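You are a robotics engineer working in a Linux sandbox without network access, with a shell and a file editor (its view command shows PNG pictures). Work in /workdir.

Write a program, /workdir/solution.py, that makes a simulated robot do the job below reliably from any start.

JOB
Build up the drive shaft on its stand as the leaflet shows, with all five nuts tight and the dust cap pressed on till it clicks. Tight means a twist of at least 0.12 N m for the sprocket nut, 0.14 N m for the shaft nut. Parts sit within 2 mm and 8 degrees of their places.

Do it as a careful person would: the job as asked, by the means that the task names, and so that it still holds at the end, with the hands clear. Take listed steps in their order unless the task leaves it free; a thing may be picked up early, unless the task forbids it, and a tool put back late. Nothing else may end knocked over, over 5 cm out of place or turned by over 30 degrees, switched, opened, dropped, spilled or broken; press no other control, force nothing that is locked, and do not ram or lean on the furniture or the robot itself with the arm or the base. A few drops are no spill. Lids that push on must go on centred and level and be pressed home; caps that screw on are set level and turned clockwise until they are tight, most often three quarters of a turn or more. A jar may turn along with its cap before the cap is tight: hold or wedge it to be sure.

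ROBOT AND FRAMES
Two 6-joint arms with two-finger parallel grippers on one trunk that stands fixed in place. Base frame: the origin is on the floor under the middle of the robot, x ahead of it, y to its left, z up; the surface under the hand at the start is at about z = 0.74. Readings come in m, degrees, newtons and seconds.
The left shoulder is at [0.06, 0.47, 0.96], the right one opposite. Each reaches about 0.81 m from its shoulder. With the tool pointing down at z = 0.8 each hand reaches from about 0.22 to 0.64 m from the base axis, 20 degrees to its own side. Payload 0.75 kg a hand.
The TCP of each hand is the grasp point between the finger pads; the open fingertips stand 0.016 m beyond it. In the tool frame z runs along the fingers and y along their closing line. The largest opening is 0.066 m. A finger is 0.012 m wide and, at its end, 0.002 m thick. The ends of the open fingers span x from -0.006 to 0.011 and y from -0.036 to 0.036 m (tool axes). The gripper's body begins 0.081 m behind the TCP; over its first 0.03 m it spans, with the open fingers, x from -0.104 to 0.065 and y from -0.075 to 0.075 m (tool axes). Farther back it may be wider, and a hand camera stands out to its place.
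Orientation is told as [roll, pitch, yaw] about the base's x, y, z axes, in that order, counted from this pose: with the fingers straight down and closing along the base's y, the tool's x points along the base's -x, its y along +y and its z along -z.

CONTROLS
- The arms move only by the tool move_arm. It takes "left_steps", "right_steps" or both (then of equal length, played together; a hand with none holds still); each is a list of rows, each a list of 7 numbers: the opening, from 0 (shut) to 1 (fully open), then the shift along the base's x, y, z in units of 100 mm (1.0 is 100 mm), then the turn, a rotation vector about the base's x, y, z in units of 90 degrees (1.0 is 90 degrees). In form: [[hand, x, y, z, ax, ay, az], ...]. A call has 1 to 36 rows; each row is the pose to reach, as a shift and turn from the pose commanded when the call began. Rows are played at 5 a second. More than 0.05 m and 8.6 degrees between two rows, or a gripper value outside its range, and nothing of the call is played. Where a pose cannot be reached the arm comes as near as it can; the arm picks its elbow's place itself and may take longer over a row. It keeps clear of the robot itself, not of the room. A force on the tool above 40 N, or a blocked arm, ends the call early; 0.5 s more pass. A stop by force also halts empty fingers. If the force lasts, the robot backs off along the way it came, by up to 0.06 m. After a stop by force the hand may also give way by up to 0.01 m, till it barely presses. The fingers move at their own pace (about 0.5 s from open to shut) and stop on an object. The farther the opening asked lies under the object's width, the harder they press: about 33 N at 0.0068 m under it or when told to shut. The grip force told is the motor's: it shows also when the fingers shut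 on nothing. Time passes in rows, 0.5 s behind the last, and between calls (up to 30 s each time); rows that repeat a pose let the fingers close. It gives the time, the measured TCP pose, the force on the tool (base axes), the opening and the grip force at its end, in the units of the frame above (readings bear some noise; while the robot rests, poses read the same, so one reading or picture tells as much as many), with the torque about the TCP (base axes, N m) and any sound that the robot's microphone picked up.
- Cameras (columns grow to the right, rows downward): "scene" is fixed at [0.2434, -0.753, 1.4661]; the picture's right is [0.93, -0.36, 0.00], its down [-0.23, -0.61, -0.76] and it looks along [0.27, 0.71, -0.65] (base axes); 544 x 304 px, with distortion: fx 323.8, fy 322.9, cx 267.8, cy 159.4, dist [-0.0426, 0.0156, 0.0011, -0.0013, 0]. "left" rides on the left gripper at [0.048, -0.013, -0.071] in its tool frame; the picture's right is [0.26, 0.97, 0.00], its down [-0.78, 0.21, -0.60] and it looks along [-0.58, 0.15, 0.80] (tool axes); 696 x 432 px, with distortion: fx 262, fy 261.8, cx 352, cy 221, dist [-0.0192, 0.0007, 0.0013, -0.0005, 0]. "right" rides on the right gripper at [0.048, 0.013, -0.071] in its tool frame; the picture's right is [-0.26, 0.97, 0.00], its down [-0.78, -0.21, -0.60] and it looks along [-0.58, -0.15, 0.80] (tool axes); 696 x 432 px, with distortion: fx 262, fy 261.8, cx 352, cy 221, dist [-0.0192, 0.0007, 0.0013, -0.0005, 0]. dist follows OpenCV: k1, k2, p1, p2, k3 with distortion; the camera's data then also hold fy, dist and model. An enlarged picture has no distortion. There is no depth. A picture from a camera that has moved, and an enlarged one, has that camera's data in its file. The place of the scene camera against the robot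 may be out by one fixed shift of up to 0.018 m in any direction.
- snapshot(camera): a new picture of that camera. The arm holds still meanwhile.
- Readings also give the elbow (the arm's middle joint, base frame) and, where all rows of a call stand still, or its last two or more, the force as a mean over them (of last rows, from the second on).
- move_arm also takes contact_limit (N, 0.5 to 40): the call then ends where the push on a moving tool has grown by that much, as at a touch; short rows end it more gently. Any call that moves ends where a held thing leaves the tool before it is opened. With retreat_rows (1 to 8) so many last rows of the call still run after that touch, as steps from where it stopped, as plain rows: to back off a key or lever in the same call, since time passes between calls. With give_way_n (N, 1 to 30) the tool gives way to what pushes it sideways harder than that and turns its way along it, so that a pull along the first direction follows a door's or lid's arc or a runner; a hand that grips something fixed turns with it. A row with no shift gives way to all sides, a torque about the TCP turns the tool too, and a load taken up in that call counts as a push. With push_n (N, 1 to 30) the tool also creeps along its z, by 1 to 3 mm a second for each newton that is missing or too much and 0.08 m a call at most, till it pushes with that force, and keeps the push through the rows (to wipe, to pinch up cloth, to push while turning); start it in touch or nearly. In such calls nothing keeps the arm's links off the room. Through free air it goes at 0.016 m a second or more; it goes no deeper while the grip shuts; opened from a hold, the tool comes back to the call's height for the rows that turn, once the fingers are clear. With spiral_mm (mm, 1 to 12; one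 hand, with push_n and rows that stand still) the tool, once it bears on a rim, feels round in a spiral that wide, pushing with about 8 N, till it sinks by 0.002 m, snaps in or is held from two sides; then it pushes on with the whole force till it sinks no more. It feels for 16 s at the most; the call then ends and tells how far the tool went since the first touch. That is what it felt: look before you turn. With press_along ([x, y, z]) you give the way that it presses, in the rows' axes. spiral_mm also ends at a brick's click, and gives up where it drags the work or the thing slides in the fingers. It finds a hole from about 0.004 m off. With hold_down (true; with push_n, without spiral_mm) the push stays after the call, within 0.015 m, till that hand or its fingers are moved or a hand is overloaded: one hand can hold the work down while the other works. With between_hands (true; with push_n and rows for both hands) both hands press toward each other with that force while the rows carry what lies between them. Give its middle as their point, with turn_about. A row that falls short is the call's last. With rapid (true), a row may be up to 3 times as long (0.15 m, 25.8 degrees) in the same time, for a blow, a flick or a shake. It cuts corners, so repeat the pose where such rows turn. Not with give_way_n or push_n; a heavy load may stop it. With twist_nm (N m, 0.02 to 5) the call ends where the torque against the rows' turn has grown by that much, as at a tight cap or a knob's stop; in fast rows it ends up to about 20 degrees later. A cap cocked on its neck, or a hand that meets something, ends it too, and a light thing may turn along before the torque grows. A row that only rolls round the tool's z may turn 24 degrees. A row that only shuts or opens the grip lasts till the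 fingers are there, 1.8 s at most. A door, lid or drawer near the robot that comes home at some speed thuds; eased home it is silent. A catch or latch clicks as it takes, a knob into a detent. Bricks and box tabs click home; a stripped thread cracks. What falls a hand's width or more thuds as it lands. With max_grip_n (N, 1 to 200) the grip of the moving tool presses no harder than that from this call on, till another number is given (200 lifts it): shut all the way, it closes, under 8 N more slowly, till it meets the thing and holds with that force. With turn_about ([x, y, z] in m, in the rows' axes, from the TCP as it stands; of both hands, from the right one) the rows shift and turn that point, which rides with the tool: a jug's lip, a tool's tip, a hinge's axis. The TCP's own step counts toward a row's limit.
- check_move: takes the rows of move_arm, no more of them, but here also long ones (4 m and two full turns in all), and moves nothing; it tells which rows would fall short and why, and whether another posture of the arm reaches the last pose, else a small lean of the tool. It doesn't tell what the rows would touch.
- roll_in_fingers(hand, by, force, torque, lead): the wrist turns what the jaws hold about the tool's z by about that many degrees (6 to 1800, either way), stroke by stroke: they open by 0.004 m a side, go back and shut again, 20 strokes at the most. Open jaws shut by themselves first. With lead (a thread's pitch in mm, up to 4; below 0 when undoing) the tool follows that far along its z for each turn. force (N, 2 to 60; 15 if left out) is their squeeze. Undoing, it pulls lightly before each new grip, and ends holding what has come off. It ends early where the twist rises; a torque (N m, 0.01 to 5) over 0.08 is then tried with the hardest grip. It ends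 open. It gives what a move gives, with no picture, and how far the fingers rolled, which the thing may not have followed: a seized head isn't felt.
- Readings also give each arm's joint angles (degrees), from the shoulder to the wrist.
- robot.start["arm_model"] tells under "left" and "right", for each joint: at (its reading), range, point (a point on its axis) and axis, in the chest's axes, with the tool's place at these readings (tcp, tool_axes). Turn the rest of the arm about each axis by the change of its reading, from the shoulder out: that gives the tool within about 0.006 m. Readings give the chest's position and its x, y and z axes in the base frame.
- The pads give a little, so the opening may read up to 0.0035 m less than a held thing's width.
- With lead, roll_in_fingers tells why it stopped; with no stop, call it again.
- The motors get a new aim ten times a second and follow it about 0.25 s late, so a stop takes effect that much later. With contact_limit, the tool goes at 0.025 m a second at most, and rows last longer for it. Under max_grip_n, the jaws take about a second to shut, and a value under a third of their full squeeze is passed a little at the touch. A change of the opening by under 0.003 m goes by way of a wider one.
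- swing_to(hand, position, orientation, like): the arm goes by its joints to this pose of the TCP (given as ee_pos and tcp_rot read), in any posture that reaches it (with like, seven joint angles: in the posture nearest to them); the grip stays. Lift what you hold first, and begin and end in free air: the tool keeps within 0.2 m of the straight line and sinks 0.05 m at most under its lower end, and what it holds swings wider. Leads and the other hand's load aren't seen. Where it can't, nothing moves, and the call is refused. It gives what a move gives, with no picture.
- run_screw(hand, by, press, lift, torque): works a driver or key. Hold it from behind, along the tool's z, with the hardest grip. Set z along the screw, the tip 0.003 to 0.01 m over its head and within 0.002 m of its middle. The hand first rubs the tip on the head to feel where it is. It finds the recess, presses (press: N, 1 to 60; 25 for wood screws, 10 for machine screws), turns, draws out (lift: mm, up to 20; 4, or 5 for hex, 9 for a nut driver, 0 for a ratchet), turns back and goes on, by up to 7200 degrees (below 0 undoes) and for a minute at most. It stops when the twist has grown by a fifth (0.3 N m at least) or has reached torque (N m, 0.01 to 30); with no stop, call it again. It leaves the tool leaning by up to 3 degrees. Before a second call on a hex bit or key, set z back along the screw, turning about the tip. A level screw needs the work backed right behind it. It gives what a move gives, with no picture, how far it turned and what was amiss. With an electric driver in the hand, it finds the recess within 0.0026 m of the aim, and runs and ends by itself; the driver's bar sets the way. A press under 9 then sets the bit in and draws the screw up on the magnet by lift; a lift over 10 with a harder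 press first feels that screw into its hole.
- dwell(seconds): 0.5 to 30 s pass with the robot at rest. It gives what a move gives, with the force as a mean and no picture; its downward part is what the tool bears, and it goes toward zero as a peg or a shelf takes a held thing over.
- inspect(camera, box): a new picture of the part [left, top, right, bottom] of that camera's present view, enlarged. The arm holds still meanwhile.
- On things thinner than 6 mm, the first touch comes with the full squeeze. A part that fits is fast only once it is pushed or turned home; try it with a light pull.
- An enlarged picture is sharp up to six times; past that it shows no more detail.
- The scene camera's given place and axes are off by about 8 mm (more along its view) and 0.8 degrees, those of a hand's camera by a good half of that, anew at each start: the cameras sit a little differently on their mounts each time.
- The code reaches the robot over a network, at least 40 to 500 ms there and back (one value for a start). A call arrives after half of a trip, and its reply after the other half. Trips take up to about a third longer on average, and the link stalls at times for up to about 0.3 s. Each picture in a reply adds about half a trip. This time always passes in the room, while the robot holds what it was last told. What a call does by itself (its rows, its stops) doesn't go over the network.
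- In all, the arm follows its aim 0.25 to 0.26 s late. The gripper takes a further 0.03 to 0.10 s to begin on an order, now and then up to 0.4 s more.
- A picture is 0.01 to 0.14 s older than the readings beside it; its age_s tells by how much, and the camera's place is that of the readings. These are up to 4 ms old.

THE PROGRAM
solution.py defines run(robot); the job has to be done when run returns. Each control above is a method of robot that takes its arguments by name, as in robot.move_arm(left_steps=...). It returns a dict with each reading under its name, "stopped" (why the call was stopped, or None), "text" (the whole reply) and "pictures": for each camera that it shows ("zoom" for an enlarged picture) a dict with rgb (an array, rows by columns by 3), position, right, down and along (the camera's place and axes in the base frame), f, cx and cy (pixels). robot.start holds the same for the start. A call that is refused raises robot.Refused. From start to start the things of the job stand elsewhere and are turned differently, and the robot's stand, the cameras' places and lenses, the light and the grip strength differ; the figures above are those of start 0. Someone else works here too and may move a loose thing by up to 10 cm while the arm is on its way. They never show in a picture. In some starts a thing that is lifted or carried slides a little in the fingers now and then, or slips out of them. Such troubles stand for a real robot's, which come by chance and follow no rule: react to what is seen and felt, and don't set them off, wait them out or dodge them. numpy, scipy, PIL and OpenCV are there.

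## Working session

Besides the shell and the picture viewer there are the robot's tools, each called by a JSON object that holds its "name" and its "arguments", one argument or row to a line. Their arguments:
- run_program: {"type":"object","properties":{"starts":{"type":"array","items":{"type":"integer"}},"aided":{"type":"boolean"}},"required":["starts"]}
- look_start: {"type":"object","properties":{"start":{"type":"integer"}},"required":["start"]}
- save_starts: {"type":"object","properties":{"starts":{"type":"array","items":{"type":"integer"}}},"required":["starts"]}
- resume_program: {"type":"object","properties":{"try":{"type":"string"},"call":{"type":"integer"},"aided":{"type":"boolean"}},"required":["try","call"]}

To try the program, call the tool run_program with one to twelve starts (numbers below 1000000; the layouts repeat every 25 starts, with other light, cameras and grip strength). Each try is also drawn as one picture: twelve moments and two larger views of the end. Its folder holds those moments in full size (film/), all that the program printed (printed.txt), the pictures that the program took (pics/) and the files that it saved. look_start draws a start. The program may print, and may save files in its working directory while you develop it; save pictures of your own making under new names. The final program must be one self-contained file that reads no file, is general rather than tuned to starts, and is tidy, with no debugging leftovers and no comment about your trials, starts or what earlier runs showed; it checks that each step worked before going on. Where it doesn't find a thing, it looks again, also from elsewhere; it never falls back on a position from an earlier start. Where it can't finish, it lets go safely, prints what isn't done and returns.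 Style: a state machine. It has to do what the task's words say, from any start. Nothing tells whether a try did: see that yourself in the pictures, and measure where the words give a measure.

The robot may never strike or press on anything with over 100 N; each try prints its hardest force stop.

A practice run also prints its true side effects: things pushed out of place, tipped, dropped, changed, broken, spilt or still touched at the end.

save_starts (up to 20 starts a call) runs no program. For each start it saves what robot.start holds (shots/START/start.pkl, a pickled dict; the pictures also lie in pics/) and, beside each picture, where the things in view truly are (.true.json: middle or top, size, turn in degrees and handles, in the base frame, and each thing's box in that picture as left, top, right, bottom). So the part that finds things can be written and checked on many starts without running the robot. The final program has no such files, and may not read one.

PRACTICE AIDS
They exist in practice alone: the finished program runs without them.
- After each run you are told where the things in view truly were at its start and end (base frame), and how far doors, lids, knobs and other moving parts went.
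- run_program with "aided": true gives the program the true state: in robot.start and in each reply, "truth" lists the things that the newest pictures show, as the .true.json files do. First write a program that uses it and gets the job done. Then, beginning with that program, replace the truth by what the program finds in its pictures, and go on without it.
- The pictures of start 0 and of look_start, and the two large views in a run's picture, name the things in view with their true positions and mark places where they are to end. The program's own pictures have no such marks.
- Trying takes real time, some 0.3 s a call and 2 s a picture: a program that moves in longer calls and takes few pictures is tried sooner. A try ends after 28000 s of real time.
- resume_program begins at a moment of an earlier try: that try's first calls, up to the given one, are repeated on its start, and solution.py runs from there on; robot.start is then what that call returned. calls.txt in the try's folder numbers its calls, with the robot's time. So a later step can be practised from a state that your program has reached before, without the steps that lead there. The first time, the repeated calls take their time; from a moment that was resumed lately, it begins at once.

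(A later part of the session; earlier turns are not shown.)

```bash
cd /workdir; cat src/i_cell.py src/j_plan.py
```

```text
# ----------------------------------------------------------------------------
# What is known of the workplace, and moving about in it
# ----------------------------------------------------------------------------

class Kind:
    """A sort of part. Fingers take it across width, with their ends above floor or by one of the lifts higher (mm).

    period is the turn after which it is the same (None if round), alike the one after which it
    looks much the same; reversible says that either end may be up.
    """

    def __init__(self, name, shape, hue, width, floor, lifts=(0, 2), period=None, alike=None, reversible=False):
        self.name, self.shape, self.hue, self.reversible = name, shape, hue, reversible
        self.width, self.floor, self.lifts = width * MM, floor * MM, np.array(lifts) * MM
        self.period, self.alike = period and period * DEG, period and (alike or period) * DEG
        self.skin = skin_of(shape)
        self.height, self.radius = self.skin[:, 2].max(), np.hypot(*self.skin[:, :2].T).max()
        self.middle = pose(None, self.height / 2 * UP)
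        self.hexagonal, self.tall = period == 60, self.height > 1.3 * self.radius

    def width_at(self, azimuth):
        """Its width between fingers that close across this direction."""
        if not self.hexagonal:
            return self.width
        return self.width * math.cos(wrap(azimuth, self.period)) / math.cos(30 * DEG)


BEARING = Kind("ball bearing", bearing_shape(), "red", 40, 0, reversible=True)
SHORT_SPACER = Kind("short spacer", ring_shape(12.5, 12, 8.8, 0.5, 0.8), "grey", 25, 0, reversible=True)
LONG_SPACER = Kind("long spacer", ring_shape(12.5, 22, 8.8, 0.5, 0.8), "purple", 25, 5, (0, 5), reversible=True)
DISC_HUB = Kind("red disc hub", hub_shape(37, 31, 3, 13.5, 1.2), "red", 28, 7.5, period=180, alike=90)
DISC = Kind("brake disc", disc_shape(), "grey", 46, 3, period=90, alike=30)
CLAMP = Kind("clamp plate", clamp_shape(), "gold", 25.2, 2.5)
SPROCKET_HUB = Kind("blue sprocket hub", hub_shape(47, 38, 4, 21, 1), "blue", 28, 7.5, period=180, alike=90)
SPROCKET = Kind("chain sprocket", sprocket_shape(), "grey", 46, 3, period=90, alike=45)
SPROCKET_NUT = Kind("sprocket nut", nut_shape(17, 24.8, 4.32, 5.0), "gold", 17, 10, (0, 3, 6), period=60)
WASHER = Kind("shaft washer", ring_shape(17, 3, 6.4, 0.4, 0), "grey", 34, -4, (0,), reversible=True)
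SHAFT_NUT = Kind("shaft nut", nut_shape(19.05, 9.5, 6.33), "grey", 19, 0, period=60, reversible=True)
CAP = Kind("dust cap", cap_shape(), "grey", 28, 6, (0, 4))

# The leaflet's steps: the part, the height at which it ends (mm) and, for a sprocket nut, the direction of its stud
LEAFLET = [(BEARING, 28), (SHORT_SPACER, 40), (DISC_HUB, 52), (DISC, 59), (CLAMP, 74), (LONG_SPACER, 86),
           (BEARING, 108), (SHORT_SPACER, 120), (SPROCKET_HUB, 132), (SPROCKET, 139),
           *((SPROCKET_NUT, 142, stud) for stud in (0, 180, 90, 270)), (WASHER, 154), (SHAFT_NUT, 157), (CAP, 158.3)]

BOARD = np.array([[-0.21, -0.36, -0.011], [0.13, 0.36, 0.0]])
TABLE_EDGE, LEAFLET_FOOT = -0.248, 0.183
STICK, STICKS = stick_shape(), [pose(None, [-0.16, y, 0]) for y in (-0.181, -0.159)]
OUTLOOKS = [(0.30, 0.10, 1.0, -20, 0), (0.30, 0.16, 1.03, -30, 5), (0.28, 0.04, 1.0, -5, 0)]
GAUGING = [(-65, 30, 0.21, 0, 0), (-80, 15, 0.32, -10, 20), (-50, 45, 0.28, -60, 0),
           (-25, 30, 0.33, 60, 15), (-5, 20, 0.21, -10, 15)]


class Part:
    def __init__(self, kind, T):
        self.kind, self.T, self.mounted = kind, T, False
        self.shunned, self.vetted = [], False

    @property
    def centre(self):
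        return carry(self.T, self.kind.height / 2 * UP)

    @property
    def lying(self):
        return bool(abs(self.T[2, 2]) < 0.4)

    def overlaps(self, other):
        radii = sorted([self.kind.radius, other.kind.radius])
        return norm(self.centre - other.centre) < max(0.75 * sum(radii), radii[1])


class Cell:
    def __init__(self, robot):
        self.robot = robot
        self.arms = {hand: Arm(robot, hand) for hand in SIDES}
        self.stand = Stand(self.arms)
        self.board, self.parts, self.doubted = None, [], []

    def other(self, arm):
        return next(other for other in self.arms.values() if other is not arm)

    def missing(self):
        """The kinds of the parts whose places are not known."""
        kinds = [step[0] for step in LEAFLET]
        for part in self.parts:
            kinds.remove(part.kind)
        return kinds

    def mounted(self, kind):
        return next((part for part in self.parts if part.kind is kind and part.mounted), None)

    def fixtures(self):
        stand, board = self.stand.T, self.board
        leaflet = board @ pose(turn_y(15 * DEG), [LEAFLET_FOOT, 0, TABLE_TOP - MAT_TOP])
        return [box([-1, -2, 0], [2, 2, TABLE_TOP]), box([-1, -1, 0], [0.19, 1, 0.84]), box(*BOARD, board),
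                box([0, -0.33, 0], [0.2, 0.28, 0.35], leaflet), box([-1, 0.66, -1], [1, 1, 1], board),
                *(rod(shoulder(hand) - 0.2 * UP, shoulder(hand), 0.09) for hand in SIDES),
                *(obstacles_of(STICK, board @ T)[0] for T in STICKS),
                *obstacles_of(PLATE, stand), *obstacles_of(SHAFT, stand)]

    def at_rest(self, without=None):
        return [part for part in self.parts
                if part is not without and not any(arm.held is part for arm in self.arms.values())]

    def space(self, arm=None, without=None):
        """The obstacles: the fixtures, the parts but one, and the arm that is not this one."""
        obstacles = self.fixtures() + (arm_obstacles(self.other(arm)) if arm else [])
        return Space(obstacles + [each for part in self.at_rest(without) for each in obstacles_of(part.kind.shape, part.T)])

    def scenery(self, without=None):
        """The stand and the parts at rest as bodies that only hide others."""
        rest = Frame(np.eye(4))
        bodies = [Body(shape, rest, self.stand.T, False, 0.7 * MM) for shape in (PLATE, SHAFT)]
        return bodies + [Body(part.kind.shape, rest, part.T, False, 0.7 * MM) for part in self.at_rest(without)]

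    def travel(self, arm, T, gap=None):
        goal = arm.joints_for(T)
        load = carry(arm.hold, arm.held.kind.skin) if arm.held else None
        self.park(self.other(arm))
        way = find_way(self.space(arm), arm, goal, load)
        if way is None:
            raise Trouble(f"no clear way for the {arm.hand} arm")
        if gap is not None:
            arm.opening = min(gap / FULL_OPENING, 1.0)
        arm.follow(arm.sweep(way))

    def parked(self, arm):
        return norm(arm.T[:3, 3] - own_side(arm, *PARKING)[:3, 3]) < 0.04

    def park(self, arm):
        if not self.parked(arm):
            way = find_way(self.space(arm), arm, arm.joints_for(own_side(arm, *PARKING)))
            if way is None:
                raise Trouble(f"the {arm.hand} arm cannot draw back")
            arm.follow(arm.sweep(way))


PARKING = (0.29, 0.47, 1.05, 0, 0)


def own_side(arm, x, y, z, azimuth, lean):
    """A pose given for the left hand (angles in degrees), mirrored for the right one."""
    side = SIDES[arm.hand]
    return hand_pose([x, y * side, z], azimuth * side * DEG, lean * DEG)


def gauging_pose(arm, stand, azimuth, dip, distance, roll, raised):
    side = SIDES[arm.hand]
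    return viewing_pose(arm, stand.point(0.07), azimuth * side * DEG, dip * DEG, distance, roll * side * DEG, raised * DEG)


def ready_arm(arm):
    """Takes an arm to its parking place and measures how its camera sits, against one background or another."""
    for azimuth, lean in ((0, 0), (-40, 0), (-20, 25), (0, 0)):
        arm.follow(arm.sweep([arm.joints_for(own_side(arm, *PARKING[:3], azimuth, lean))]))
        if arm.measure_mount():
            return
    raise Trouble(f"the {arm.hand} camera does not make out the fingers")


def gauge_arm(cell, arm):
    """Finds the stand with one arm's camera and measures that arm's errors on it."""
    stand = cell.stand
    for outlook in OUTLOOKS:
        arm.follow(arm.sweep([arm.joints_for(own_side(arm, *outlook))]))
        view = arm.look()
        if stand.sight(view, 25 * MM, pose(None, spot_plate(view))):
            break
    else:
        raise Trouble(f"the {arm.hand} camera does not find the stand")
    cell.board, count = stand.T, 0
    for azimuth, *rest in GAUGING + [(azimuth + 7, *rest) for azimuth, *rest in GAUGING]:
        if count < len(GAUGING):
            cell.travel(arm, gauging_pose(arm, stand, azimuth, *rest))
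            count += stand.sight(arm.look(stand.point(0.07), 0.125), 20 * MM if count < 2 else 8 * MM)
    cell.board = stand.T
    cell.park(arm)
    if count < len(GAUGING) - 1:
        raise Trouble(f"the {arm.hand} camera sees too little of the stand")


# ----------------------------------------------------------------------------
# Choosing how to take a part and how to put it in its place
# ----------------------------------------------------------------------------

SHAFT_TIP, STUD_TOP, STUD_CIRCLE = 175.1 * MM, 153 * MM, 38 * MM
THREADS = {SPROCKET_NUT: 1.25 * MM, SHAFT_NUT: 1.75 * MM}
TURNS, FIRST_TURN = 6.0, 40 * DEG
APPROACH, HOVER = 35 * MM, 20 * MM
DETOUR = 2.0
NO_PLAN = (math.inf, None, None, None)
OVER = pose(turn([math.pi, 0, 0]))


@functools.lru_cache(maxsize=20000)
def grip_pose(floor, azimuth, lean):
    """The hand's pose in a part's frame: the pads lie along the part's wall and end just above floor."""
    sine = math.sin(lean)
    T = hand_pose([0, 0, 0], azimuth, lean) @ pose(None, [-2.2 * MM * sine, 0, 3 * MM * sine ** 8])
    return shifted(T, (floor + 1.3 * MM + 5 * MM * abs(sine) - T[2, 3]) * UP)


def drawn_back(T, by=APPROACH):
    """The hand raised within the plane between its fingers."""
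    return shifted(T, by * unit(UP - T[:3, 1] * T[2, 1]))


def withdrawn(T, by=APPROACH):
    return shifted(T, by * unit(UP - 2 * T[:3, 2]))


def turned_over(kind, T):
    return T @ shifted(OVER, kind.height * UP)


def strain(q):
    """How awkward a posture is: a stretched elbow, a straight wrist or joints near their stops."""
    return (max(0, 58 * DEG - q[2]) / (20 * DEG)) ** 2 + (max(0, 35 * DEG - q[4]) / (15 * DEG)) ** 2 \
        + (max(0, q[1] - 63 * DEG) / (5 * DEG)) ** 2 + (q[3] / (135 * DEG)) ** 4 + (q[5] / (155 * DEG)) ** 4


def strain_along(arm, poses):
    """The worst strain over poses that the arm passes in one go; infinite if it cannot."""
    joints = []
    for T in poses:
        joints.append(arm.model.easy_joints(T))
        if joints[-1] is None or np.abs(joints[-1] - joints[max(len(joints) - 2, 0)]).max() > 50 * DEG:
            return math.inf
    return max(strain(q) for q in joints)


def crowding(space, arm, T, gaps):
    """A cost for how near the hand at T comes to things; infinite if it comes too near."""
    tips = space.clearance(carry(T, np.vstack([fingers_skin(gap) for gap in gaps])), 4 * MM)
    q = arm.model.joints_for(T) if tips > 0.7 * MM else None
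    rest = 0 if q is None else space.room(arm, q, gaps[0], enough=20 * MM)[1]
    if rest < 4 * MM:
        return math.inf
    return 0.6 * (1 - rest / (20 * MM)) + 1.5 * max(0, 1 - rest / (9 * MM)) + 2 * max(0, 1 - tips / (1.25 * MM))


def cheapest(options, cost_of, patience):
    """The best of the options (bound, item), whose true cost is bound + cost_of(item), as (cost, item)."""
    best = (math.inf, None)
    for bound, item in sorted(options, key=lambda option: option[0])[:patience]:
        if bound >= best[0]:
            break
        best = min(best, (bound + cost_of(item), item), key=lambda option: option[0])
    return best


class Take:
    """One way to take a part: the hand goes to approach in the part's frame, and then holds it with grip.

    The two differ where the part is thought of upside down, or where the closing fingers swing it round.
    """

    def __init__(self, arm, part, frame, grip, width, spare):
        self.arm, self.part, self.approach, self.grip, self.width = arm, part, frame @ grip, grip, width
        self.gaps = (width + 2 * spare, width + 5 * MM)
        self.lean = math.atan2(-grip[2, 0], -grip[2, 2])

    @property
    def hand(self):
        return self.part.T @ self.approach

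    def crowding(self, space):
        cost = 0.0
        for by in (0, 8 * MM, 20 * MM, APPROACH):
            if cost < math.inf:
                cost = max(cost, crowding(space, self.arm, drawn_back(self.hand, by), self.gaps))
        return cost


def takes(cell, part, leans, skews=(0,)):
    """The ways to take a part that the arms can reach, with these leans against its axis: (cost, take)."""
    kind, found = part.kind, []
    ends = [T for T in (part.T, turned_over(kind, part.T))[:1 + kind.reversible] if T[2, 2] > -0.4] or [part.T]
    for end, skew in itertools.product(ends, np.array(skews) * DEG):
        T = turned_about(end, part.centre, skew * UP)
        for azimuth, lean in itertools.product(np.arange(0, 360, 10) * DEG, np.array(leans) * DEG):
            hand = T @ grip_pose(kind.floor, azimuth, lean)
            for arm in cell.arms.values() if hand[2, 2] < -0.55 and abs(hand[2, 1]) < 0.65 else ():
                cost = strain_along(arm, [hand, drawn_back(hand)])
                if cost < math.inf:
                    width = (kind.width_at(azimuth) + 10 * MM * math.sin(abs(skew))) / math.cos(skew)
                    cost += 2 * hand[2, 1] ** 2 + math.sin(lean) ** 6 + 1.5 * (hand[2, 0] > 0) + 6 * (width / kind.width - 1)
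                    cost += 2 * sum(norm(difference(hand, other)[3:]) < 16 * DEG for other in part.shunned)
                    found += [(cost + lift / (4 * MM) + (spare < 5 * MM),
                               Take(arm, part, inv(part.T) @ T, grip_pose(kind.floor + lift, azimuth, lean), width, spare))
                              for lift in kind.lifts for spare in (5.5 * MM, 3 * MM)]
    return found


class Seat:
    """Where a step of the leaflet puts its part, and the best ways to get it there.

    T is the part's pose when it is let go, final the height at which it ends, entry that of the tip it goes over.
    """

    def __init__(self, cell, kind, height, stud=None):
        self.kind, self.final, self.entry = kind, MAT_TOP + height * MM, MAT_TOP + SHAFT_TIP
        self.T = shifted(cell.stand.T, height * MM * UP)
        hub = cell.mounted({DISC: DISC_HUB, SPROCKET: SPROCKET_HUB, SPROCKET_NUT: SPROCKET_HUB}.get(kind))
        if hub:
            self.T = self.T @ pose(turn_z(wrap(heading(hub.T[:, 0]) - heading(self.T[:, 0]), math.pi)))
        if stud is not None:
            self.T, self.entry = self.T @ pose(None, STUD_CIRCLE * along(stud * DEG)), MAT_TOP + STUD_TOP
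        self.T = shifted(self.T, TURNS * THREADS.get(kind, 0) * UP)
        self.rise = self.entry - self.T[2, 3]
        self.twist = FIRST_TURN * (kind in THREADS)
        self.drops = np.array([0] if kind in THREADS or kind is CAP else [0, 1.5, 3, 4.5, 8, 13, 20, 28]) * MM
        self.keyed = bool(kind.period) and not kind.hexagonal
        self.space, self.known = cell.space(), {}

    def best(self, arm, grip):
        """The cost of mounting with this grip, the part's pose, and how far above it the part is let go."""
        azimuth = heading(grip[:, 1]) - math.pi / 2
        period = self.kind.period if self.keyed else 10 * DEG
        offset = wrap(azimuth, period) if self.keyed else 0.0
        key = (arm.hand, round(offset / DEG), *(grip[2] * [100, 100, 100, 2000]).round())
            facings = offset + np.arange(-math.pi, math.pi - 0.01, period)
            self.known[key] = min(((*self.judge(arm, self.T @ pose(turn_z(facing - azimuth)) @ grip), facing)
                                   for facing in facings), key=lambda option: option[0])
        cost, drop, facing = self.known[key]
        return cost, self.T @ pose(turn_z(facing - azimuth)), drop

    def judge(self, arm, hand):
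        ends = [turned_about(hand, self.T[:3, 3], -angle * UP) for angle in np.unique(np.linspace(0, self.twist, 4))]
        way = [shifted(hand, share * (self.rise + HOVER) * UP) for share in (1, 0.67, 0.33)]
        cost = strain_along(arm, way + ends + [withdrawn(ends[-1], 0.6 * APPROACH)]) + 4 * (hand[2, 0] > 0)
        gaps = (self.kind.width + 8 * MM, self.kind.width)
        for drop in self.drops if cost < math.inf else ():
            near = max(crowding(self.space, arm, shifted(T, drop * UP), gaps) for T in ends)
            if near < math.inf and drop < 0.4 * self.rise:
                return cost + near + drop / (10 * MM), drop
        return math.inf, 0.0


def direct_plan(cell, part, seat):
    """The best way to take a part from where it is straight to its seat: (cost, take)."""
    space = cell.space()
    options = [(cost + seat.best(take.arm, take.grip)[0], take) for cost, take in takes(cell, part, range(-50, 51, 5))]
    return cheapest(options, lambda take: take.crowding(space), 400)


def usable_takes(cell, part, space, count=6):
    """Ways to take a part at all: the best few of each arm that differ in their lean, as (cost, take)."""
    upright = part.T[2, 2] > 0.4 or part.kind.reversible and not part.lying
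    leans = range(-75, 76, 5) if upright else range(-180, 180, 5)
    options, chosen = takes(cell, part, leans, (0, -14, 14, -28, 28) if part.lying else (0,)), []
    for arm in cell.arms.values():
        mine = [option for option in options if option[1].arm is arm]
        for _ in range(count):
            cost, take = cheapest(mine, lambda take: take.crowding(space), 1500)
            if take is None:
                break
            chosen.append((cost, take))
            mine = [option for option in mine if abs(option[1].lean - take.lean) > 12 * DEG]
    return sorted(chosen, key=lambda option: option[0])


def free_spots(cell, part, giver, seat):
    """Places on the mat with room for the part, handy for the giving arm and one that reaches the seat."""
    things = [each for each in cell.parts if each is not part and not each.mounted]
    taker = min(SIDES, key=lambda hand: norm(seat.T[:3, 3] - shoulder(hand)))
    spots, chosen, radius = [], [], part.kind.radius
    for x, y in itertools.product(np.arange(-0.2, 0.06, 0.01), np.arange(-0.32, 0.33, 0.01)):
        spot, beside = carry(cell.board, [x, y, 0]), np.abs(carry(inv(cell.stand.T) @ cell.board, [x, y, 0]))
        room = min([max(beside[0] - 0.06, beside[1] - 0.075)]
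                   + [norm((each.centre - spot)[:2]) - each.kind.radius for each in things]) - radius
        if room > 0.012 and board_edge(x, y)[0] < -0.008 - 0.7 * radius:
            reach = [norm((spot - shoulder(hand))[:2]) for hand in (giver.hand, taker)]
            spots.append((sum((abs(each - 0.54) / 0.07) ** 2 for each in reach) + max(0, 0.05 - room) / 0.012, spot))
    for cost, spot in sorted(spots, key=lambda each: each[0]):
        if len(chosen) < 10 and all(norm(spot - other) > 0.035 for _, other in chosen):
            chosen.append((0.25 * cost, spot))
    return chosen


def set_downs(kind, grip, lying):
    """How a part held with this grip can be put down at the origin: cost, its pose when let go, its pose at rest."""
    def grounded(R):
        return pose(R, -R @ kind.middle[:3, 3] * [1, 1, 0] - (kind.skin @ R[2]).min() * UP)

    hinge = unit(grip[:3, 1] * [1, 1, 0])
    rests = [turn(side * math.pi / 2 * hinge) for side in (-1, 1)] if lying else [np.eye(3)]
    tilts = (0, 10, -10, 16, -16) if kind.tall else (0, 10, -10, 20, -20, 28, -28)
    return [((tilt / 13) ** 2, grounded(turn(tilt * DEG * hinge) @ R), grounded(R)) for R in rests for tilt in tilts]


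def stagings(space, take, spot, lying):
    """The best way to put the part down at a spot with this take: (cost, (pose when let go, pose at rest))."""
    options = []
    for cost, loose, rest in set_downs(take.part.kind, take.grip, lying):
        for spin in np.arange(0, 360, 15) * DEG if (loose @ take.grip)[2, 2] < -0.55 else ():
            place = pose(turn_z(spin), spot)
            hand = place @ loose @ take.grip
            options.append((cost + strain_along(take.arm, [hand, drawn_back(hand)]), (place @ loose, place @ rest)))
    for _ in range(3):
        cost, poses = cheapest(options, lambda poses: crowding(space, take.arm, poses[0] @ take.grip, take.gaps), 60)
        if poses is None:
            return
        yield cost, poses
        options = [each for each in options if norm(difference(each[1][1], poses[1])[3:]) > 25 * DEG]


def staged_plan(cell, part, seat, may_lie=True):
    """A way to put a part down on the mat so that it can go on from there: (cost, take, let go, at rest)."""
    usable, was, beside = usable_takes(cell, part, cell.space()), part.T, cell.space(without=part)
    spots = {arm: free_spots(cell, part, arm, seat) for arm in cell.arms.values()}
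    best = NO_PLAN
    for lying in (False, True)[:1 + (may_lie and part.kind.tall and was[2, 2] < 0.4)]:
        options = [(cost + more + effort, take, poses) for cost, take in usable for more, spot in spots[take.arm]
                   for effort, poses in stagings(beside, take, spot, lying)]
        tried = []
        for cost, take, (loose, rest) in sorted(options, key=lambda option: option[0]):
            if cost + DETOUR + 1.5 > best[0] or len(tried) >= (5 if best[1] else 24):
                break
            if all(norm(difference(rest, T) * np.r_[[1.0] * 3, [0.03 * (lying or bool(part.kind.period))] * 3]) > 0.01
                   for T in tried):
                tried.append(rest)
                part.T = rest
                onward = direct_plan(cell, part, seat)[0]
                if lying and onward > 6:
                    onward = min(onward, staged_plan(cell, part, seat, False)[0])
                part.T = was
                best = min(best, (cost + DETOUR + onward, take, loose, rest), key=lambda plan: plan[0])
        if best[0] < 9:
            break
    return best


def moving_aside(cell, part):
    """A plan that puts a part which is needed later on a handy place."""
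    return staged_plan(cell, part, Seat(cell, *next(step for step in LEAFLET if step[0] is part.kind)))


def shadowed(cell, part):
    """Whether the finished shaft would keep the hands from a loose part."""
    stack = [each for kind, height, *stud in LEAFLET if not stud
             for each in obstacles_of(kind.shape, shifted(cell.stand.T, height * MM * UP))]
    return norm(part.centre - cell.stand.point(0)) < 0.22 and not any(
        cost < 4 for cost, _ in usable_takes(cell, part, Space(cell.fixtures() + stack), 1))


def plan_step(cell, seat):
    """What to take next: (cost, take, and the part's poses on the mat if it is to be put down there).

    That is mostly the seat's own part; it is another one if that is in the way, or would soon be out of reach.
    """
    loose = [part for part in cell.parts if not part.mounted]
    parts = [part for part in loose if part.kind is seat.kind]
    for part in loose if seat.kind.radius > 30 * MM else ():
        if part not in parts and not part.vetted:
            part.vetted = not shadowed(cell, part)
            plan = NO_PLAN if part.vetted else moving_aside(cell, part)
            if plan[1]:
                return plan
    best = (*min((direct_plan(cell, part, seat) for part in parts), key=lambda plan: plan[0]), None, None)
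    for part in parts:
        if best[0] > DETOUR + 2.5 and best[2] is None:
            best = min(best, staged_plan(cell, part, seat), key=lambda plan: plan[0])
    for part, other in itertools.product(parts, loose):
        if best[1] is None and other is not part and norm(other.centre - part.centre) < 0.16 \
                and usable_takes(cell, part, cell.space(without=other), 1):
            best = moving_aside(cell, other)
    return best


class Strokes:
    """How a hand turns a nut: its pose where a stroke begins, the stroke's span, and the least height it may go to."""

    def __init__(self, arm, kind, axis, azimuth, lean, span, lowest):
        self.arm, self.kind, self.axis, self.span, self.lowest = arm, kind, axis, span, lowest
        self.azimuth, self.lean = azimuth, lean

    def hand(self, turned, height):
        """The hand's pose so far into a stroke, on a nut at this height."""
        nut = pose(None, [*self.axis[:2], max(height, self.lowest)])
        return nut @ grip_pose(self.kind.floor, self.azimuth - turned, self.lean)


def plan_strokes(cell, nut, final):
    """The easiest strokes that take a nut down to its final height."""
    kind, space, best = nut.kind, cell.space(without=nut), (math.inf, None)
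    gaps, step = (kind.width + 12 * MM, kind.width), 5 * DEG
    lifts = np.array([0, 3, 6, 8, 10] if kind.tall else [0, 2]) * MM
    for arm, lean, lift in itertools.product(cell.arms.values(), np.array([20, 25, 30, 35, 39, 42, 45, 50]) * DEG, lifts):
        if lift / (4 * MM) > best[0]:
            continue
        first = heading(nut.centre - shoulder(arm.hand)) + 90 * DEG
        whole, costs = Strokes(arm, kind, nut.centre, first, lean, math.pi, final + lift), []
        for turned in np.arange(37) * step:
            low, high = whole.hand(turned, final), whole.hand(turned, nut.T[2, 3])
            cost = strain_along(arm, [low, high])
            costs.append(cost + crowding(space, arm, low, gaps) if cost < math.inf else cost)
        for span, extra in ((120 * DEG, 0.0), (60 * DEG, 1.5)):
            count = round(span / step) + 1
            for k in range(len(costs) - count + 1):
                cost = max(costs[k:k + count]) + extra + lift / (4 * MM) + (lean / (45 * DEG)) ** 4
                if cost < best[0]:
                    best = (cost, Strokes(arm, kind, nut.centre, first - k * step, lean, span, final + lift))
    return best
```

```bash
cd /workdir; cat src/l_survey.py src/m_find.py src/n_hands.py
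```

```text
# ----------------------------------------------------------------------------
# Looking over the table
# ----------------------------------------------------------------------------

SURVEY_RADIUS = 0.11


def table_spots(cell, middle=None, radius=None):
    """Points over the table where a part may lie, all or those near a middle."""
    ahead, aside = (0.17, 0.41) if middle is None else (0.25, 0.52)
    grid = np.array(list(itertools.product(np.arange(-0.24, ahead, 0.025), np.arange(-0.5, 0.51, 0.025), [0.005])))
    grid = grid[(np.abs(grid[:, 1]) < aside) & ((grid[:, 0] < 0.17) | (np.abs(grid[:, 1]) > 0.3))]
    spots = carry(cell.board, grid)
    local = np.abs(carry(inv(cell.stand.T), spots))
    spots = spots[(local[:, 0] > 0.07) | (local[:, 1] > 0.085)]
    return spots if middle is None else spots[np.linalg.norm((spots - middle)[:, :2], axis=1) < radius]


def lookouts(cell, spots, twist):
    """Poses from which a hand's camera can look at the spots: arm, pose, target and the spots shown."""
    space, scenery, targets, found = cell.space(), cell.scenery(), [], []
    for spot in sorted(spots, key=lambda spot: norm(spot - spots.mean(0))):
        if all(norm(spot - target) > 0.09 for target in targets):
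            targets.append(spot)
    for arm, target, dip, swung in itertools.product(cell.arms.values(), targets, (55, 72), (-25, 25)):
        azimuth = heading(target - shoulder(arm.hand)) + swung * DEG + twist
        T = viewing_pose(arm, target, azimuth, dip * DEG, 0.33, 0, 22 * DEG)
        q = arm.model.easy_joints(T)
        if q is not None and min(space.room(arm, q, FULL_OPENING)) > 0.035:
            wide, box = arm.window(T, target, SURVEY_RADIUS)
            pixels, eye = wide.project(spots), wide.T[:3, 3]
            border = 0.025 * wide.scale_at(target)
            shown = ((pixels > box[:2] + border) & (pixels < box[2:] - border)).all(1)
            for shift in 0.015 * np.array([[1, 0, 0], [-0.5, 0.87, 0], [-0.5, -0.87, 0]]):
                shown[shown] = in_sight(spots[shown] + shift, eye, scenery + arm.fingers(wide.frame, gap=FULL_OPENING))
            found.append((arm, T, target, shown))
    return found


def survey(cell, spots, twist=0.0):
    """Pictures that show each of the spots twice, as far as that can be done."""
    options, need, chosen, views = lookouts(cell, spots, twist), np.full(len(spots), 1.0), [], []
    while options and len(chosen) < 14:
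        best = max(range(len(options)), key=lambda k: need[options[k][3]].sum())
        if len(chosen) > 1 and need[options[best][3]].sum() < 3.5:
            break
        chosen.append(options.pop(best))
        need[chosen[-1][3]] = np.where(need[chosen[-1][3]] == 1, 0.3, 0)
    for arm in sorted(cell.arms.values(), key=cell.parked):
        mine = [option for option in chosen if option[0] is arm]
        while mine:
            nearest = min(range(len(mine)), key=lambda k: np.abs(arm.joints_for(mine[k][1]) - arm.q).max())
            _, T, target, _ = mine.pop(nearest)
            cell.travel(arm, T, FULL_OPENING)
            views.append(arm.look(target, SURVEY_RADIUS))
    return views


# ----------------------------------------------------------------------------
# Finding parts: their hues say where to try, their edges say what is there
# ----------------------------------------------------------------------------

HUES = {"mat": (0, 0), "wood": (0.45, -0.11), "grey": (0.28, 0.15), "gold": (0.3, -0.55),
        "blue": (-0.2, 0.65), "purple": (0.75, 0.85), "red": (1.15, 0.03)}
UNSEEN = len(HUES)
RECOGNISED, SEEN, WELL_SEEN = 0.39, 0.32, 0.55


def hues_of(view):
    """Each pixel's hue, judged against the mat's green."""
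    light = np.log(cv2.GaussianBlur(view.rgb.astype(np.float32), (0, 0), 0.8) + 8)
    tint = light[..., ::2] - light[..., 1:2]
    green = tint[(tint[..., 0] < -0.13) & (tint[..., 1] < -0.04)]
    tint -= np.median(green, 0) if len(green) > 2000 else (-0.27, -0.19)
    return np.argmin([((tint - np.float32(hue)) ** 2).sum(2) for hue in HUES.values()], 0).astype(np.uint8)


def unexplained(cell, view, hues):
    """The hues, but UNSEEN on known things, and where grey may be the floor or the leaflet."""
    def enlarged(mask):
        mask = cv2.dilate(mask.reshape(pixels.shape[:2]).astype(np.uint8), np.ones((3, 3)))
        return cv2.resize(mask, tuple(view.size), interpolation=cv2.INTER_NEAREST) > 0

    pixels = np.dstack(np.meshgrid(*(np.arange(1.5, size, 4) for size in view.size)))
    places = view.on_level(pixels, TABLE_TOP).reshape(-1, 3)
    x, y, _ = carry(inv(cell.board), places).T
    beyond = enlarged((x < TABLE_EDGE) | (x > LEAFLET_FOOT) & (np.abs(y) < 0.34))
    known = enlarged(~in_sight(places, view.T[:3, 3], cell.scenery() + view.fingers))
    return np.where(known | beyond & (hues == list(HUES).index("grey")), UNSEEN, hues)


def share_of_hue(views, maps, points, hue):
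    """For each row of points, the share of their sightings that show this hue."""
    hits, sightings = np.zeros(len(points)), np.zeros(len(points))
    for view, hues in zip(views, maps):
        near = view.inside(view.project(points[:, 0]), -60)
        pixels = view.project(points[near])
        column, row = np.moveaxis(np.clip(pixels.round().astype(int), 0, view.size - 1), -1, 0)
        seen = np.where(view.inside(pixels), hues[row, column], UNSEEN)
        hits[near] += (seen == list(HUES).index(hue)).sum(1)
        sightings[near] += (seen != UNSEEN).sum(1)
    return hits / (sightings + 0.4 * points.shape[1])


def board_edge(x, y):
    """How far a point on the board's axes lies beyond the board's edge, and the way out over it."""
    beyond = [BOARD[0, 0] - x, x - BOARD[1, 0], BOARD[0, 1] - y, y - BOARD[1, 1]]
    side = int(np.argmax(beyond))
    return beyond[side], along([math.pi, 0, -math.pi / 2, math.pi / 2][side])


def resting_poses(kind, x, y, fallen):
    """The poses, on the board's axes, in which a part can rest with its middle over this point."""
    beyond, out = board_edge(x, y)
    step, radius, half = -BOARD[0, 2], kind.radius, kind.height / 2
    level = 0.0 if beyond < 0 else -step
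    ways = []
    if beyond < 4 * MM:
        ways.append((np.eye(3), 0.0))
    if beyond > radius - 4 * MM:
        ways.append((np.eye(3), -step))
    if -4 * MM < beyond < radius + half:
        tilt = 0.0
        for _ in range(4):
            tilt = math.atan2(step, max(beyond - half * math.sin(tilt), 0) + radius * math.cos(tilt))
        ways.append((turn(np.cross(UP, out) * tilt), -step))
    if kind is WASHER and norm(np.array([x, y, 0]) - np.mean(STICKS, 0)[:3, 3]) < 15 * MM:
        ways = [(np.eye(3), STICK.points[:, 2].max())]
    if fallen and not kind.reversible:
        ways += [(R @ OVER[:3, :3], low) for R, low in ways]
    if kind.tall and (fallen or kind is not CAP):
        ways += [(turn_z(spin * DEG) @ turn_y(math.pi / 2), level) for spin in range(0, 180, 20)]
    return [pose(R, [x, y, low - ((kind.skin - half * UP) @ R[2]).min()]) @ inv(kind.middle) for R, low in ways]


def likely_poses(cell, kind, count, views, maps, spots, fallen):
    """The resting poses near the spots whose outlines are best filled with the kind's hues."""
    probes = np.array([place[:3, 3] + [*at, rise * half] for place, (radius, _, _, half) in kind.shape.hulls
                       if radius > 5 * MM and half > MM for at in around(radius - (5.5 if kind is BEARING else 2) * MM, 12)
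                       for rise in ((0.9,) if kind.hue == "grey" or kind is BEARING else (-0.7, 0.9))])
    pitch = max(2.5 * MM, kind.radius / 12)
    x, y, _ = carry(inv(cell.board), spots).T
    grid = np.array(list(itertools.product(*(np.arange(v.min() - 0.03, v.max() + 0.03, pitch) for v in (x, y)), [0])))
    grid = grid[(grid[:, 0] > TABLE_EDGE) & ((grid[:, 0] < LEAFLET_FOOT) | (np.abs(grid[:, 1]) > 0.28))]
    near = kind.middle[:3, 3] + np.array([[*at, -0.005] for at in around(0.7 * kind.radius, 8)])
    shares = share_of_hue(views, maps, carry(cell.board, grid[:, None] + near), kind.hue)
    grid = grid[np.argsort(-shares)[:min(1500, (shares > 0.12).sum())]]
    poses = np.array([cell.board @ T for x, y, _ in grid for T in resting_poses(kind, x, y, fallen)]).reshape(-1, 4, 4)
    shares = share_of_hue(views, maps, probes @ poses[:, :3, :3].transpose(0, 2, 1) + poses[:, None, :3, 3], kind.hue)
    centres, chosen, places = (poses @ kind.middle)[:, :3, 3], [], 0
    while places < count and shares.max(initial=0) > 0.2:
        best = shares.argmax()
        here = np.linalg.norm(centres - centres[best], axis=1) < kind.shape.extent
        rivals = np.where(here & (shares > 0.72 * shares[best]), shares, 0)
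        for _ in range(4):
            if rivals.max() > 0:
                chosen.append(poses[rivals.argmax()])
                likeness = poses[:, :3, 2] @ chosen[-1][:3, 2]
                rivals[(likeness > 0.99) | (abs(chosen[-1][2, 2]) < 0.4) & (np.abs(poses[:, 2, 2]) < 0.4)] = 0
        shares[here], places = 0, places + 1
    return chosen + [turned_over(kind, T) for T in chosen if abs(T[2, 2]) < 0.4 and not kind.reversible]


def unspun(T, like, period=None):
    """The pose T turned about its own axis till it is most like another: by whole periods, or freely."""
    spin = heading(like[:3, 0] @ swing(T[:3, 2], like[:3, 2]) @ T[:3, :2])
    return T @ pose(turn_z(spin - wrap(spin, period) if period else spin))


def fit_shape(kind, T, views, hiding, shift, tilt, height=None, spun=False):
    """Fits a part to the views, starting at T; returns its pose and how well the pictures bear it out.

    With spun, its turn about its own axis is unknown and is searched for.
    """
    frame = Frame(T @ kind.middle, shift, tilt, max(tilt, 10 * DEG) if spun else tilt, height)
    body = Body(kind.shape, frame, inv(kind.middle))
    bodies = [body, *hiding]
    reaches = np.geomspace(max(2 * shift, 1.5 * MM), 0.6 * MM, 6)

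    def try_spins(spins, tolerance):
        start, marks = frame.T, []
        for spin in spins:
            frame.T = start @ pose(turn_z(spin))
            marks.append(agreement(views, body, bodies, tolerance)[0])
        best = pose(turn_z(spins[int(np.argmax(marks))]))
        frame.T, frame.prior = start @ best, frame.prior @ best

    if spun and kind.period:
        fit(views, bodies, reaches[:3 if kind.radius > 30 * MM else 1])
        try_spins(np.arange(0, kind.alike - 0.01, min(1.5 * MM / kind.radius, 12 * DEG)), 0.9 * MM)
        fit(views, bodies, reaches[1:])
        try_spins(np.arange(0, kind.period - 0.01, kind.alike), 0.3 * MM)
    else:
        fit(views, bodies, reaches)
    return unspun(body.T, T, kind.period), agreement(views, body, bodies)[0]


def best_views(kind, T, views, scenery):
    """The views that show most of a part at T, each free to give a little."""
    def shown(view):
        points = carry(T, kind.skin[::3])
        points = points[view.inside(view.project(points))]
        share = in_sight(points, view.T[:3, 3], scenery + view.fingers).sum() / len(kind.skin[::3])
        return share ** 2 * view.scale_at(T[:3, 3]) * (share > 0.5)

    chosen = []
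    for mark, k in sorted(((shown(view), k) for k, view in enumerate(views)), reverse=True)[:3]:
        if mark > 0:
            chosen.append(copy.copy(views[k]))
            chosen[-1].frame = Frame(views[k].frame.T, 1.2 * MM, 0.02 * DEG)
    return chosen


def levelled(cell, kind, T):
    """A pose that is nearly flat on the mat or the table, made quite so; any other, kept above the table."""
    x, y, _ = carry(inv(cell.board), (T @ kind.middle)[:3, 3])
    for rest in resting_poses(kind, x, y, False)[:1]:
        if rest[2, 2] == 1 and angle_between(T[:3, 2], UP) < 4 * DEG and abs((cell.board @ rest - T)[2, 3]) < 4 * MM:
            return pose(turn_z(heading(T[:, 0])), (cell.board @ rest)[:3, 3])
    level = MAT_TOP if board_edge(x, y)[0] < -kind.radius else TABLE_TOP
    return shifted(T, max(0.0, level - carry(T, kind.shape.points)[:, 2].min()) * UP)


def best_fit(kind, starts, more, view, hiding, *leeway):
    """The best fit to one view from any of the starts, or from more of them if those leave doubt."""
    best = starts[0], 0.0
    for k, T in enumerate(starts + more):
        if k < len(starts) or best[1] < WELL_SEEN:
            best = max(best, fit_shape(kind, T, [view], hiding, *leeway), key=lambda found: found[1])
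    return best


def refit(cell, part, view):
    """Fits a loose part to a close view of it; returns its pose and how well the view bears it out."""
    kind, flat = part.kind, part.T[2, 2] > 0.9999
    starts = [part.T] + [turned_over(kind, part.T)] * (part.lying and not kind.reversible)
    more = [shifted(part.T, 3 * MM * along(a * DEG)) for a in (0, 120, 240)]
    T, score = best_fit(kind, starts, more, view, cell.scenery(without=part),
                        2.5 * MM, (1.5 if flat else 4) * DEG, (1.2 if flat else 2) * MM, not part.lying)
    return levelled(cell, kind, T), score


def recognise(cell, views, hues, spots, kinds, fallen):
    """Adds to the cell's parts the best finds of these kinds (one for each entry); returns their kinds."""
    maps, scenery = [unexplained(cell, *each) for each in zip(views, hues)], cell.scenery()
    found, added = [], []
    for kind in dict.fromkeys(kinds):
        for T in likely_poses(cell, kind, kinds.count(kind) + 2, views, maps, spots, fallen):
            seen = best_views(kind, T, views, scenery)
            if seen:
                T, score = fit_shape(kind, T, seen, scenery, 2 * MM + kind.radius / 15, 5 * DEG, 1.5 * MM, abs(T[2, 2]) > 0.4)
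                part = Part(kind, levelled(cell, kind, T))
                doubts = [other for other in cell.doubted if other.kind is kind and norm(other.centre - part.centre) < 6 * MM]
                part.shunned = [hand for other in doubts for hand in other.shunned]
                found.append((score - 0.06 * len(doubts), part))
    for score, part in sorted(found, key=lambda each: -each[0]):
        if score > RECOGNISED and added.count(part.kind) < kinds.count(part.kind) \
                and not any(part.overlaps(other) for other in cell.parts):
            cell.parts.append(part)
            added.append(part.kind)
            note("found", part.kind.name, score, part.centre * 1e3, math.acos(part.T[2, 2]) / DEG)  # dev
    return added


def find_parts(cell, views, spots, fallen=False):
    """Searches the views for the parts whose places are not known, large ones first."""
    hues = [hues_of(view) for view in views]
    for least, most in ((30 * MM, 1.0), (18 * MM, 30 * MM), (0.0, 18 * MM)):
        while True:
            kinds = [kind for kind in cell.missing() if least < kind.radius <= most]
            if not kinds or not recognise(cell, views, hues, spots, kinds, fallen):
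                break


# ----------------------------------------------------------------------------
# Taking a part, holding it and putting it down on the mat
# ----------------------------------------------------------------------------

class Lost(Trouble):
    """A part is not where it was thought to be."""

    def __init__(self, part, fallen):
        super().__init__(f"the {part.kind.name} is not where it was")
        self.part, self.fallen = part, fallen


def grips(arm, kind):
    return kind.width - 4 * MM < arm.gap < kind.width_at(0.0) + 6 * MM


def confirm_take(cell, take):
    """Goes over the part and looks at it; tells whether it lies as the take was planned for."""
    arm, part, was = take.arm, take.part, take.part.T
    cell.travel(arm, drawn_back(take.hand), take.gaps[0])
    view = arm.look(part.centre, part.kind.radius + 14 * MM)
    T, score = refit(cell, part, view)
    note("seen", score, difference(T @ part.kind.middle, was @ part.kind.middle) * U, judge(cell, part.kind, T))  # dev
    show("seen", view, part.kind, T, score)  # dev
    if score < SEEN:
        raise Lost(part, False)
    part.T = T
    change = difference(T @ part.kind.middle, was @ part.kind.middle)
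    return norm(change[:3]) < 4.5 * MM and norm(change[3:]) < 9 * DEG and take.crowding(cell.space()) < math.inf


def close_on(arm, part, hand, grip):
    """Brings the open fingers to their place at a part and closes them."""
    arm.move(drawn_back(hand, 1 * MM), learn=False)
    note("down", difference(arm.T, hand) * U, arm.force)  # dev
    if arm.above(hand) > 5.5 * MM:
        raise Trouble(f"the fingers do not get down beside the {part.kind.name}")
    arm.settle(hand, (1.0, 2.0, 1.2))
    note("settled", difference(arm.T, hand) * U)  # dev
    arm.set_gap(part.kind.width - 12 * MM)
    note("closed", arm.gap * 1e3, arm.squeeze, difference(arm.T, hand) * U)  # dev
    if not grips(arm, part.kind):
        raise Trouble(f"the fingers have missed the {part.kind.name}")
    arm.held, arm.hold, arm.strength, part.mounted = part, inv(grip), arm.squeeze, False


def take_up(cell, take):
    arm, hand = take.arm, take.hand
    close_on(arm, take.part, hand, take.grip)
    arm.move(drawn_back(hand))
    measure_hold(cell, arm, *[inv(take.approach)] * (take.width > take.part.kind.width_at(0.0)))


def measure_hold(cell, arm, *guesses):
    """Looks how the held part sits in the fingers."""
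    kind = arm.held.kind
    if not grips(arm, kind):
        raise Trouble(f"the {kind.name} has slipped from the fingers")
    view = arm.look((arm.T @ arm.hold @ kind.middle)[:3, 3], kind.radius + 14 * MM)
    hand = view.frame.T
    T = hand @ arm.hold
    more = [turned_about(shifted(T, slid * MM * hand[:3, 2]), hand[:3, 3], swung * DEG * hand[:3, 1])
            for slid, swung in ((3, 0), (0, -13), (0, 13), (7, 0), (4, -25), (4, 25))]
    found, score = best_fit(kind, [T, *(hand @ hold for hold in guesses)], more, view, [],
                            1.8 * MM, 4 * DEG, None, kind.hexagonal)
    note("hold", score, difference(inv(hand) @ found @ kind.middle, arm.hold @ kind.middle) * U, arm.gap * 1e3, judge(cell, kind, found))  # dev
    show("hold", view, kind, found, score)  # dev
    if score < SEEN:
        raise Trouble(f"the {kind.name} is not seen in the fingers")
    arm.hold = inv(hand) @ (unspun(found, T) if kind.hexagonal else found)
    return view  # dev


def place_on_mat(cell, arm, seat):
    """Where the held part can be put down as it sits in the fingers: its pose when let go, and at rest."""
    part, space = arm.held, cell.space()
    take = Take(arm, part, np.eye(4), inv(arm.hold), arm.gap + 1 * MM, 4 * MM)
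    options = [(cost + effort + 4 * lying, poses) for lying in (False, True)[:1 + part.kind.tall]
               for cost, spot in free_spots(cell, part, arm, seat) for effort, poses in stagings(space, take, spot, lying)]
    if not options:
        raise Trouble(f"there is no place to put the {part.kind.name} down")
    return min(options, key=lambda option: option[0])[1]


def put_down(cell, arm, seat, poses=None):
    """Leaves the held part on the mat, in the planned poses if the way it sits in the fingers allows."""
    def feasible():
        hand, gaps = poses[0] @ inv(arm.hold), (arm.gap + 9 * MM, arm.gap)
        return strain_along(arm, [hand, drawn_back(hand)]) + crowding(cell.space(), arm, shifted(hand, MM * UP), gaps) < math.inf

    part = arm.held
    poses = poses if poses and feasible() else place_on_mat(cell, arm, seat)
    cell.travel(arm, drawn_back(poses[0] @ inv(arm.hold)))
    measure_hold(cell, arm)
    if not feasible():
        raise Trouble(f"the {part.kind.name} has shifted in the fingers")
    hand = poses[0] @ inv(arm.hold)
    arm.move(shifted(hand, 4 * MM * UP))
    arm.move(hand, learn=False)
    note("set", difference(arm.T, hand) * U, arm.force)  # dev
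    if arm.above(hand) > 4 * MM:
        raise Trouble(f"the {part.kind.name} does not get down to the mat")
    part.T, part.shunned, part.vetted = shifted(poses[1], (arm.T - hand)[:3, 3] * [1, 1, 0]), [], True
    arm.held = None
    arm.set_gap(arm.gap + 11 * MM)
    arm.move(drawn_back(hand))
```

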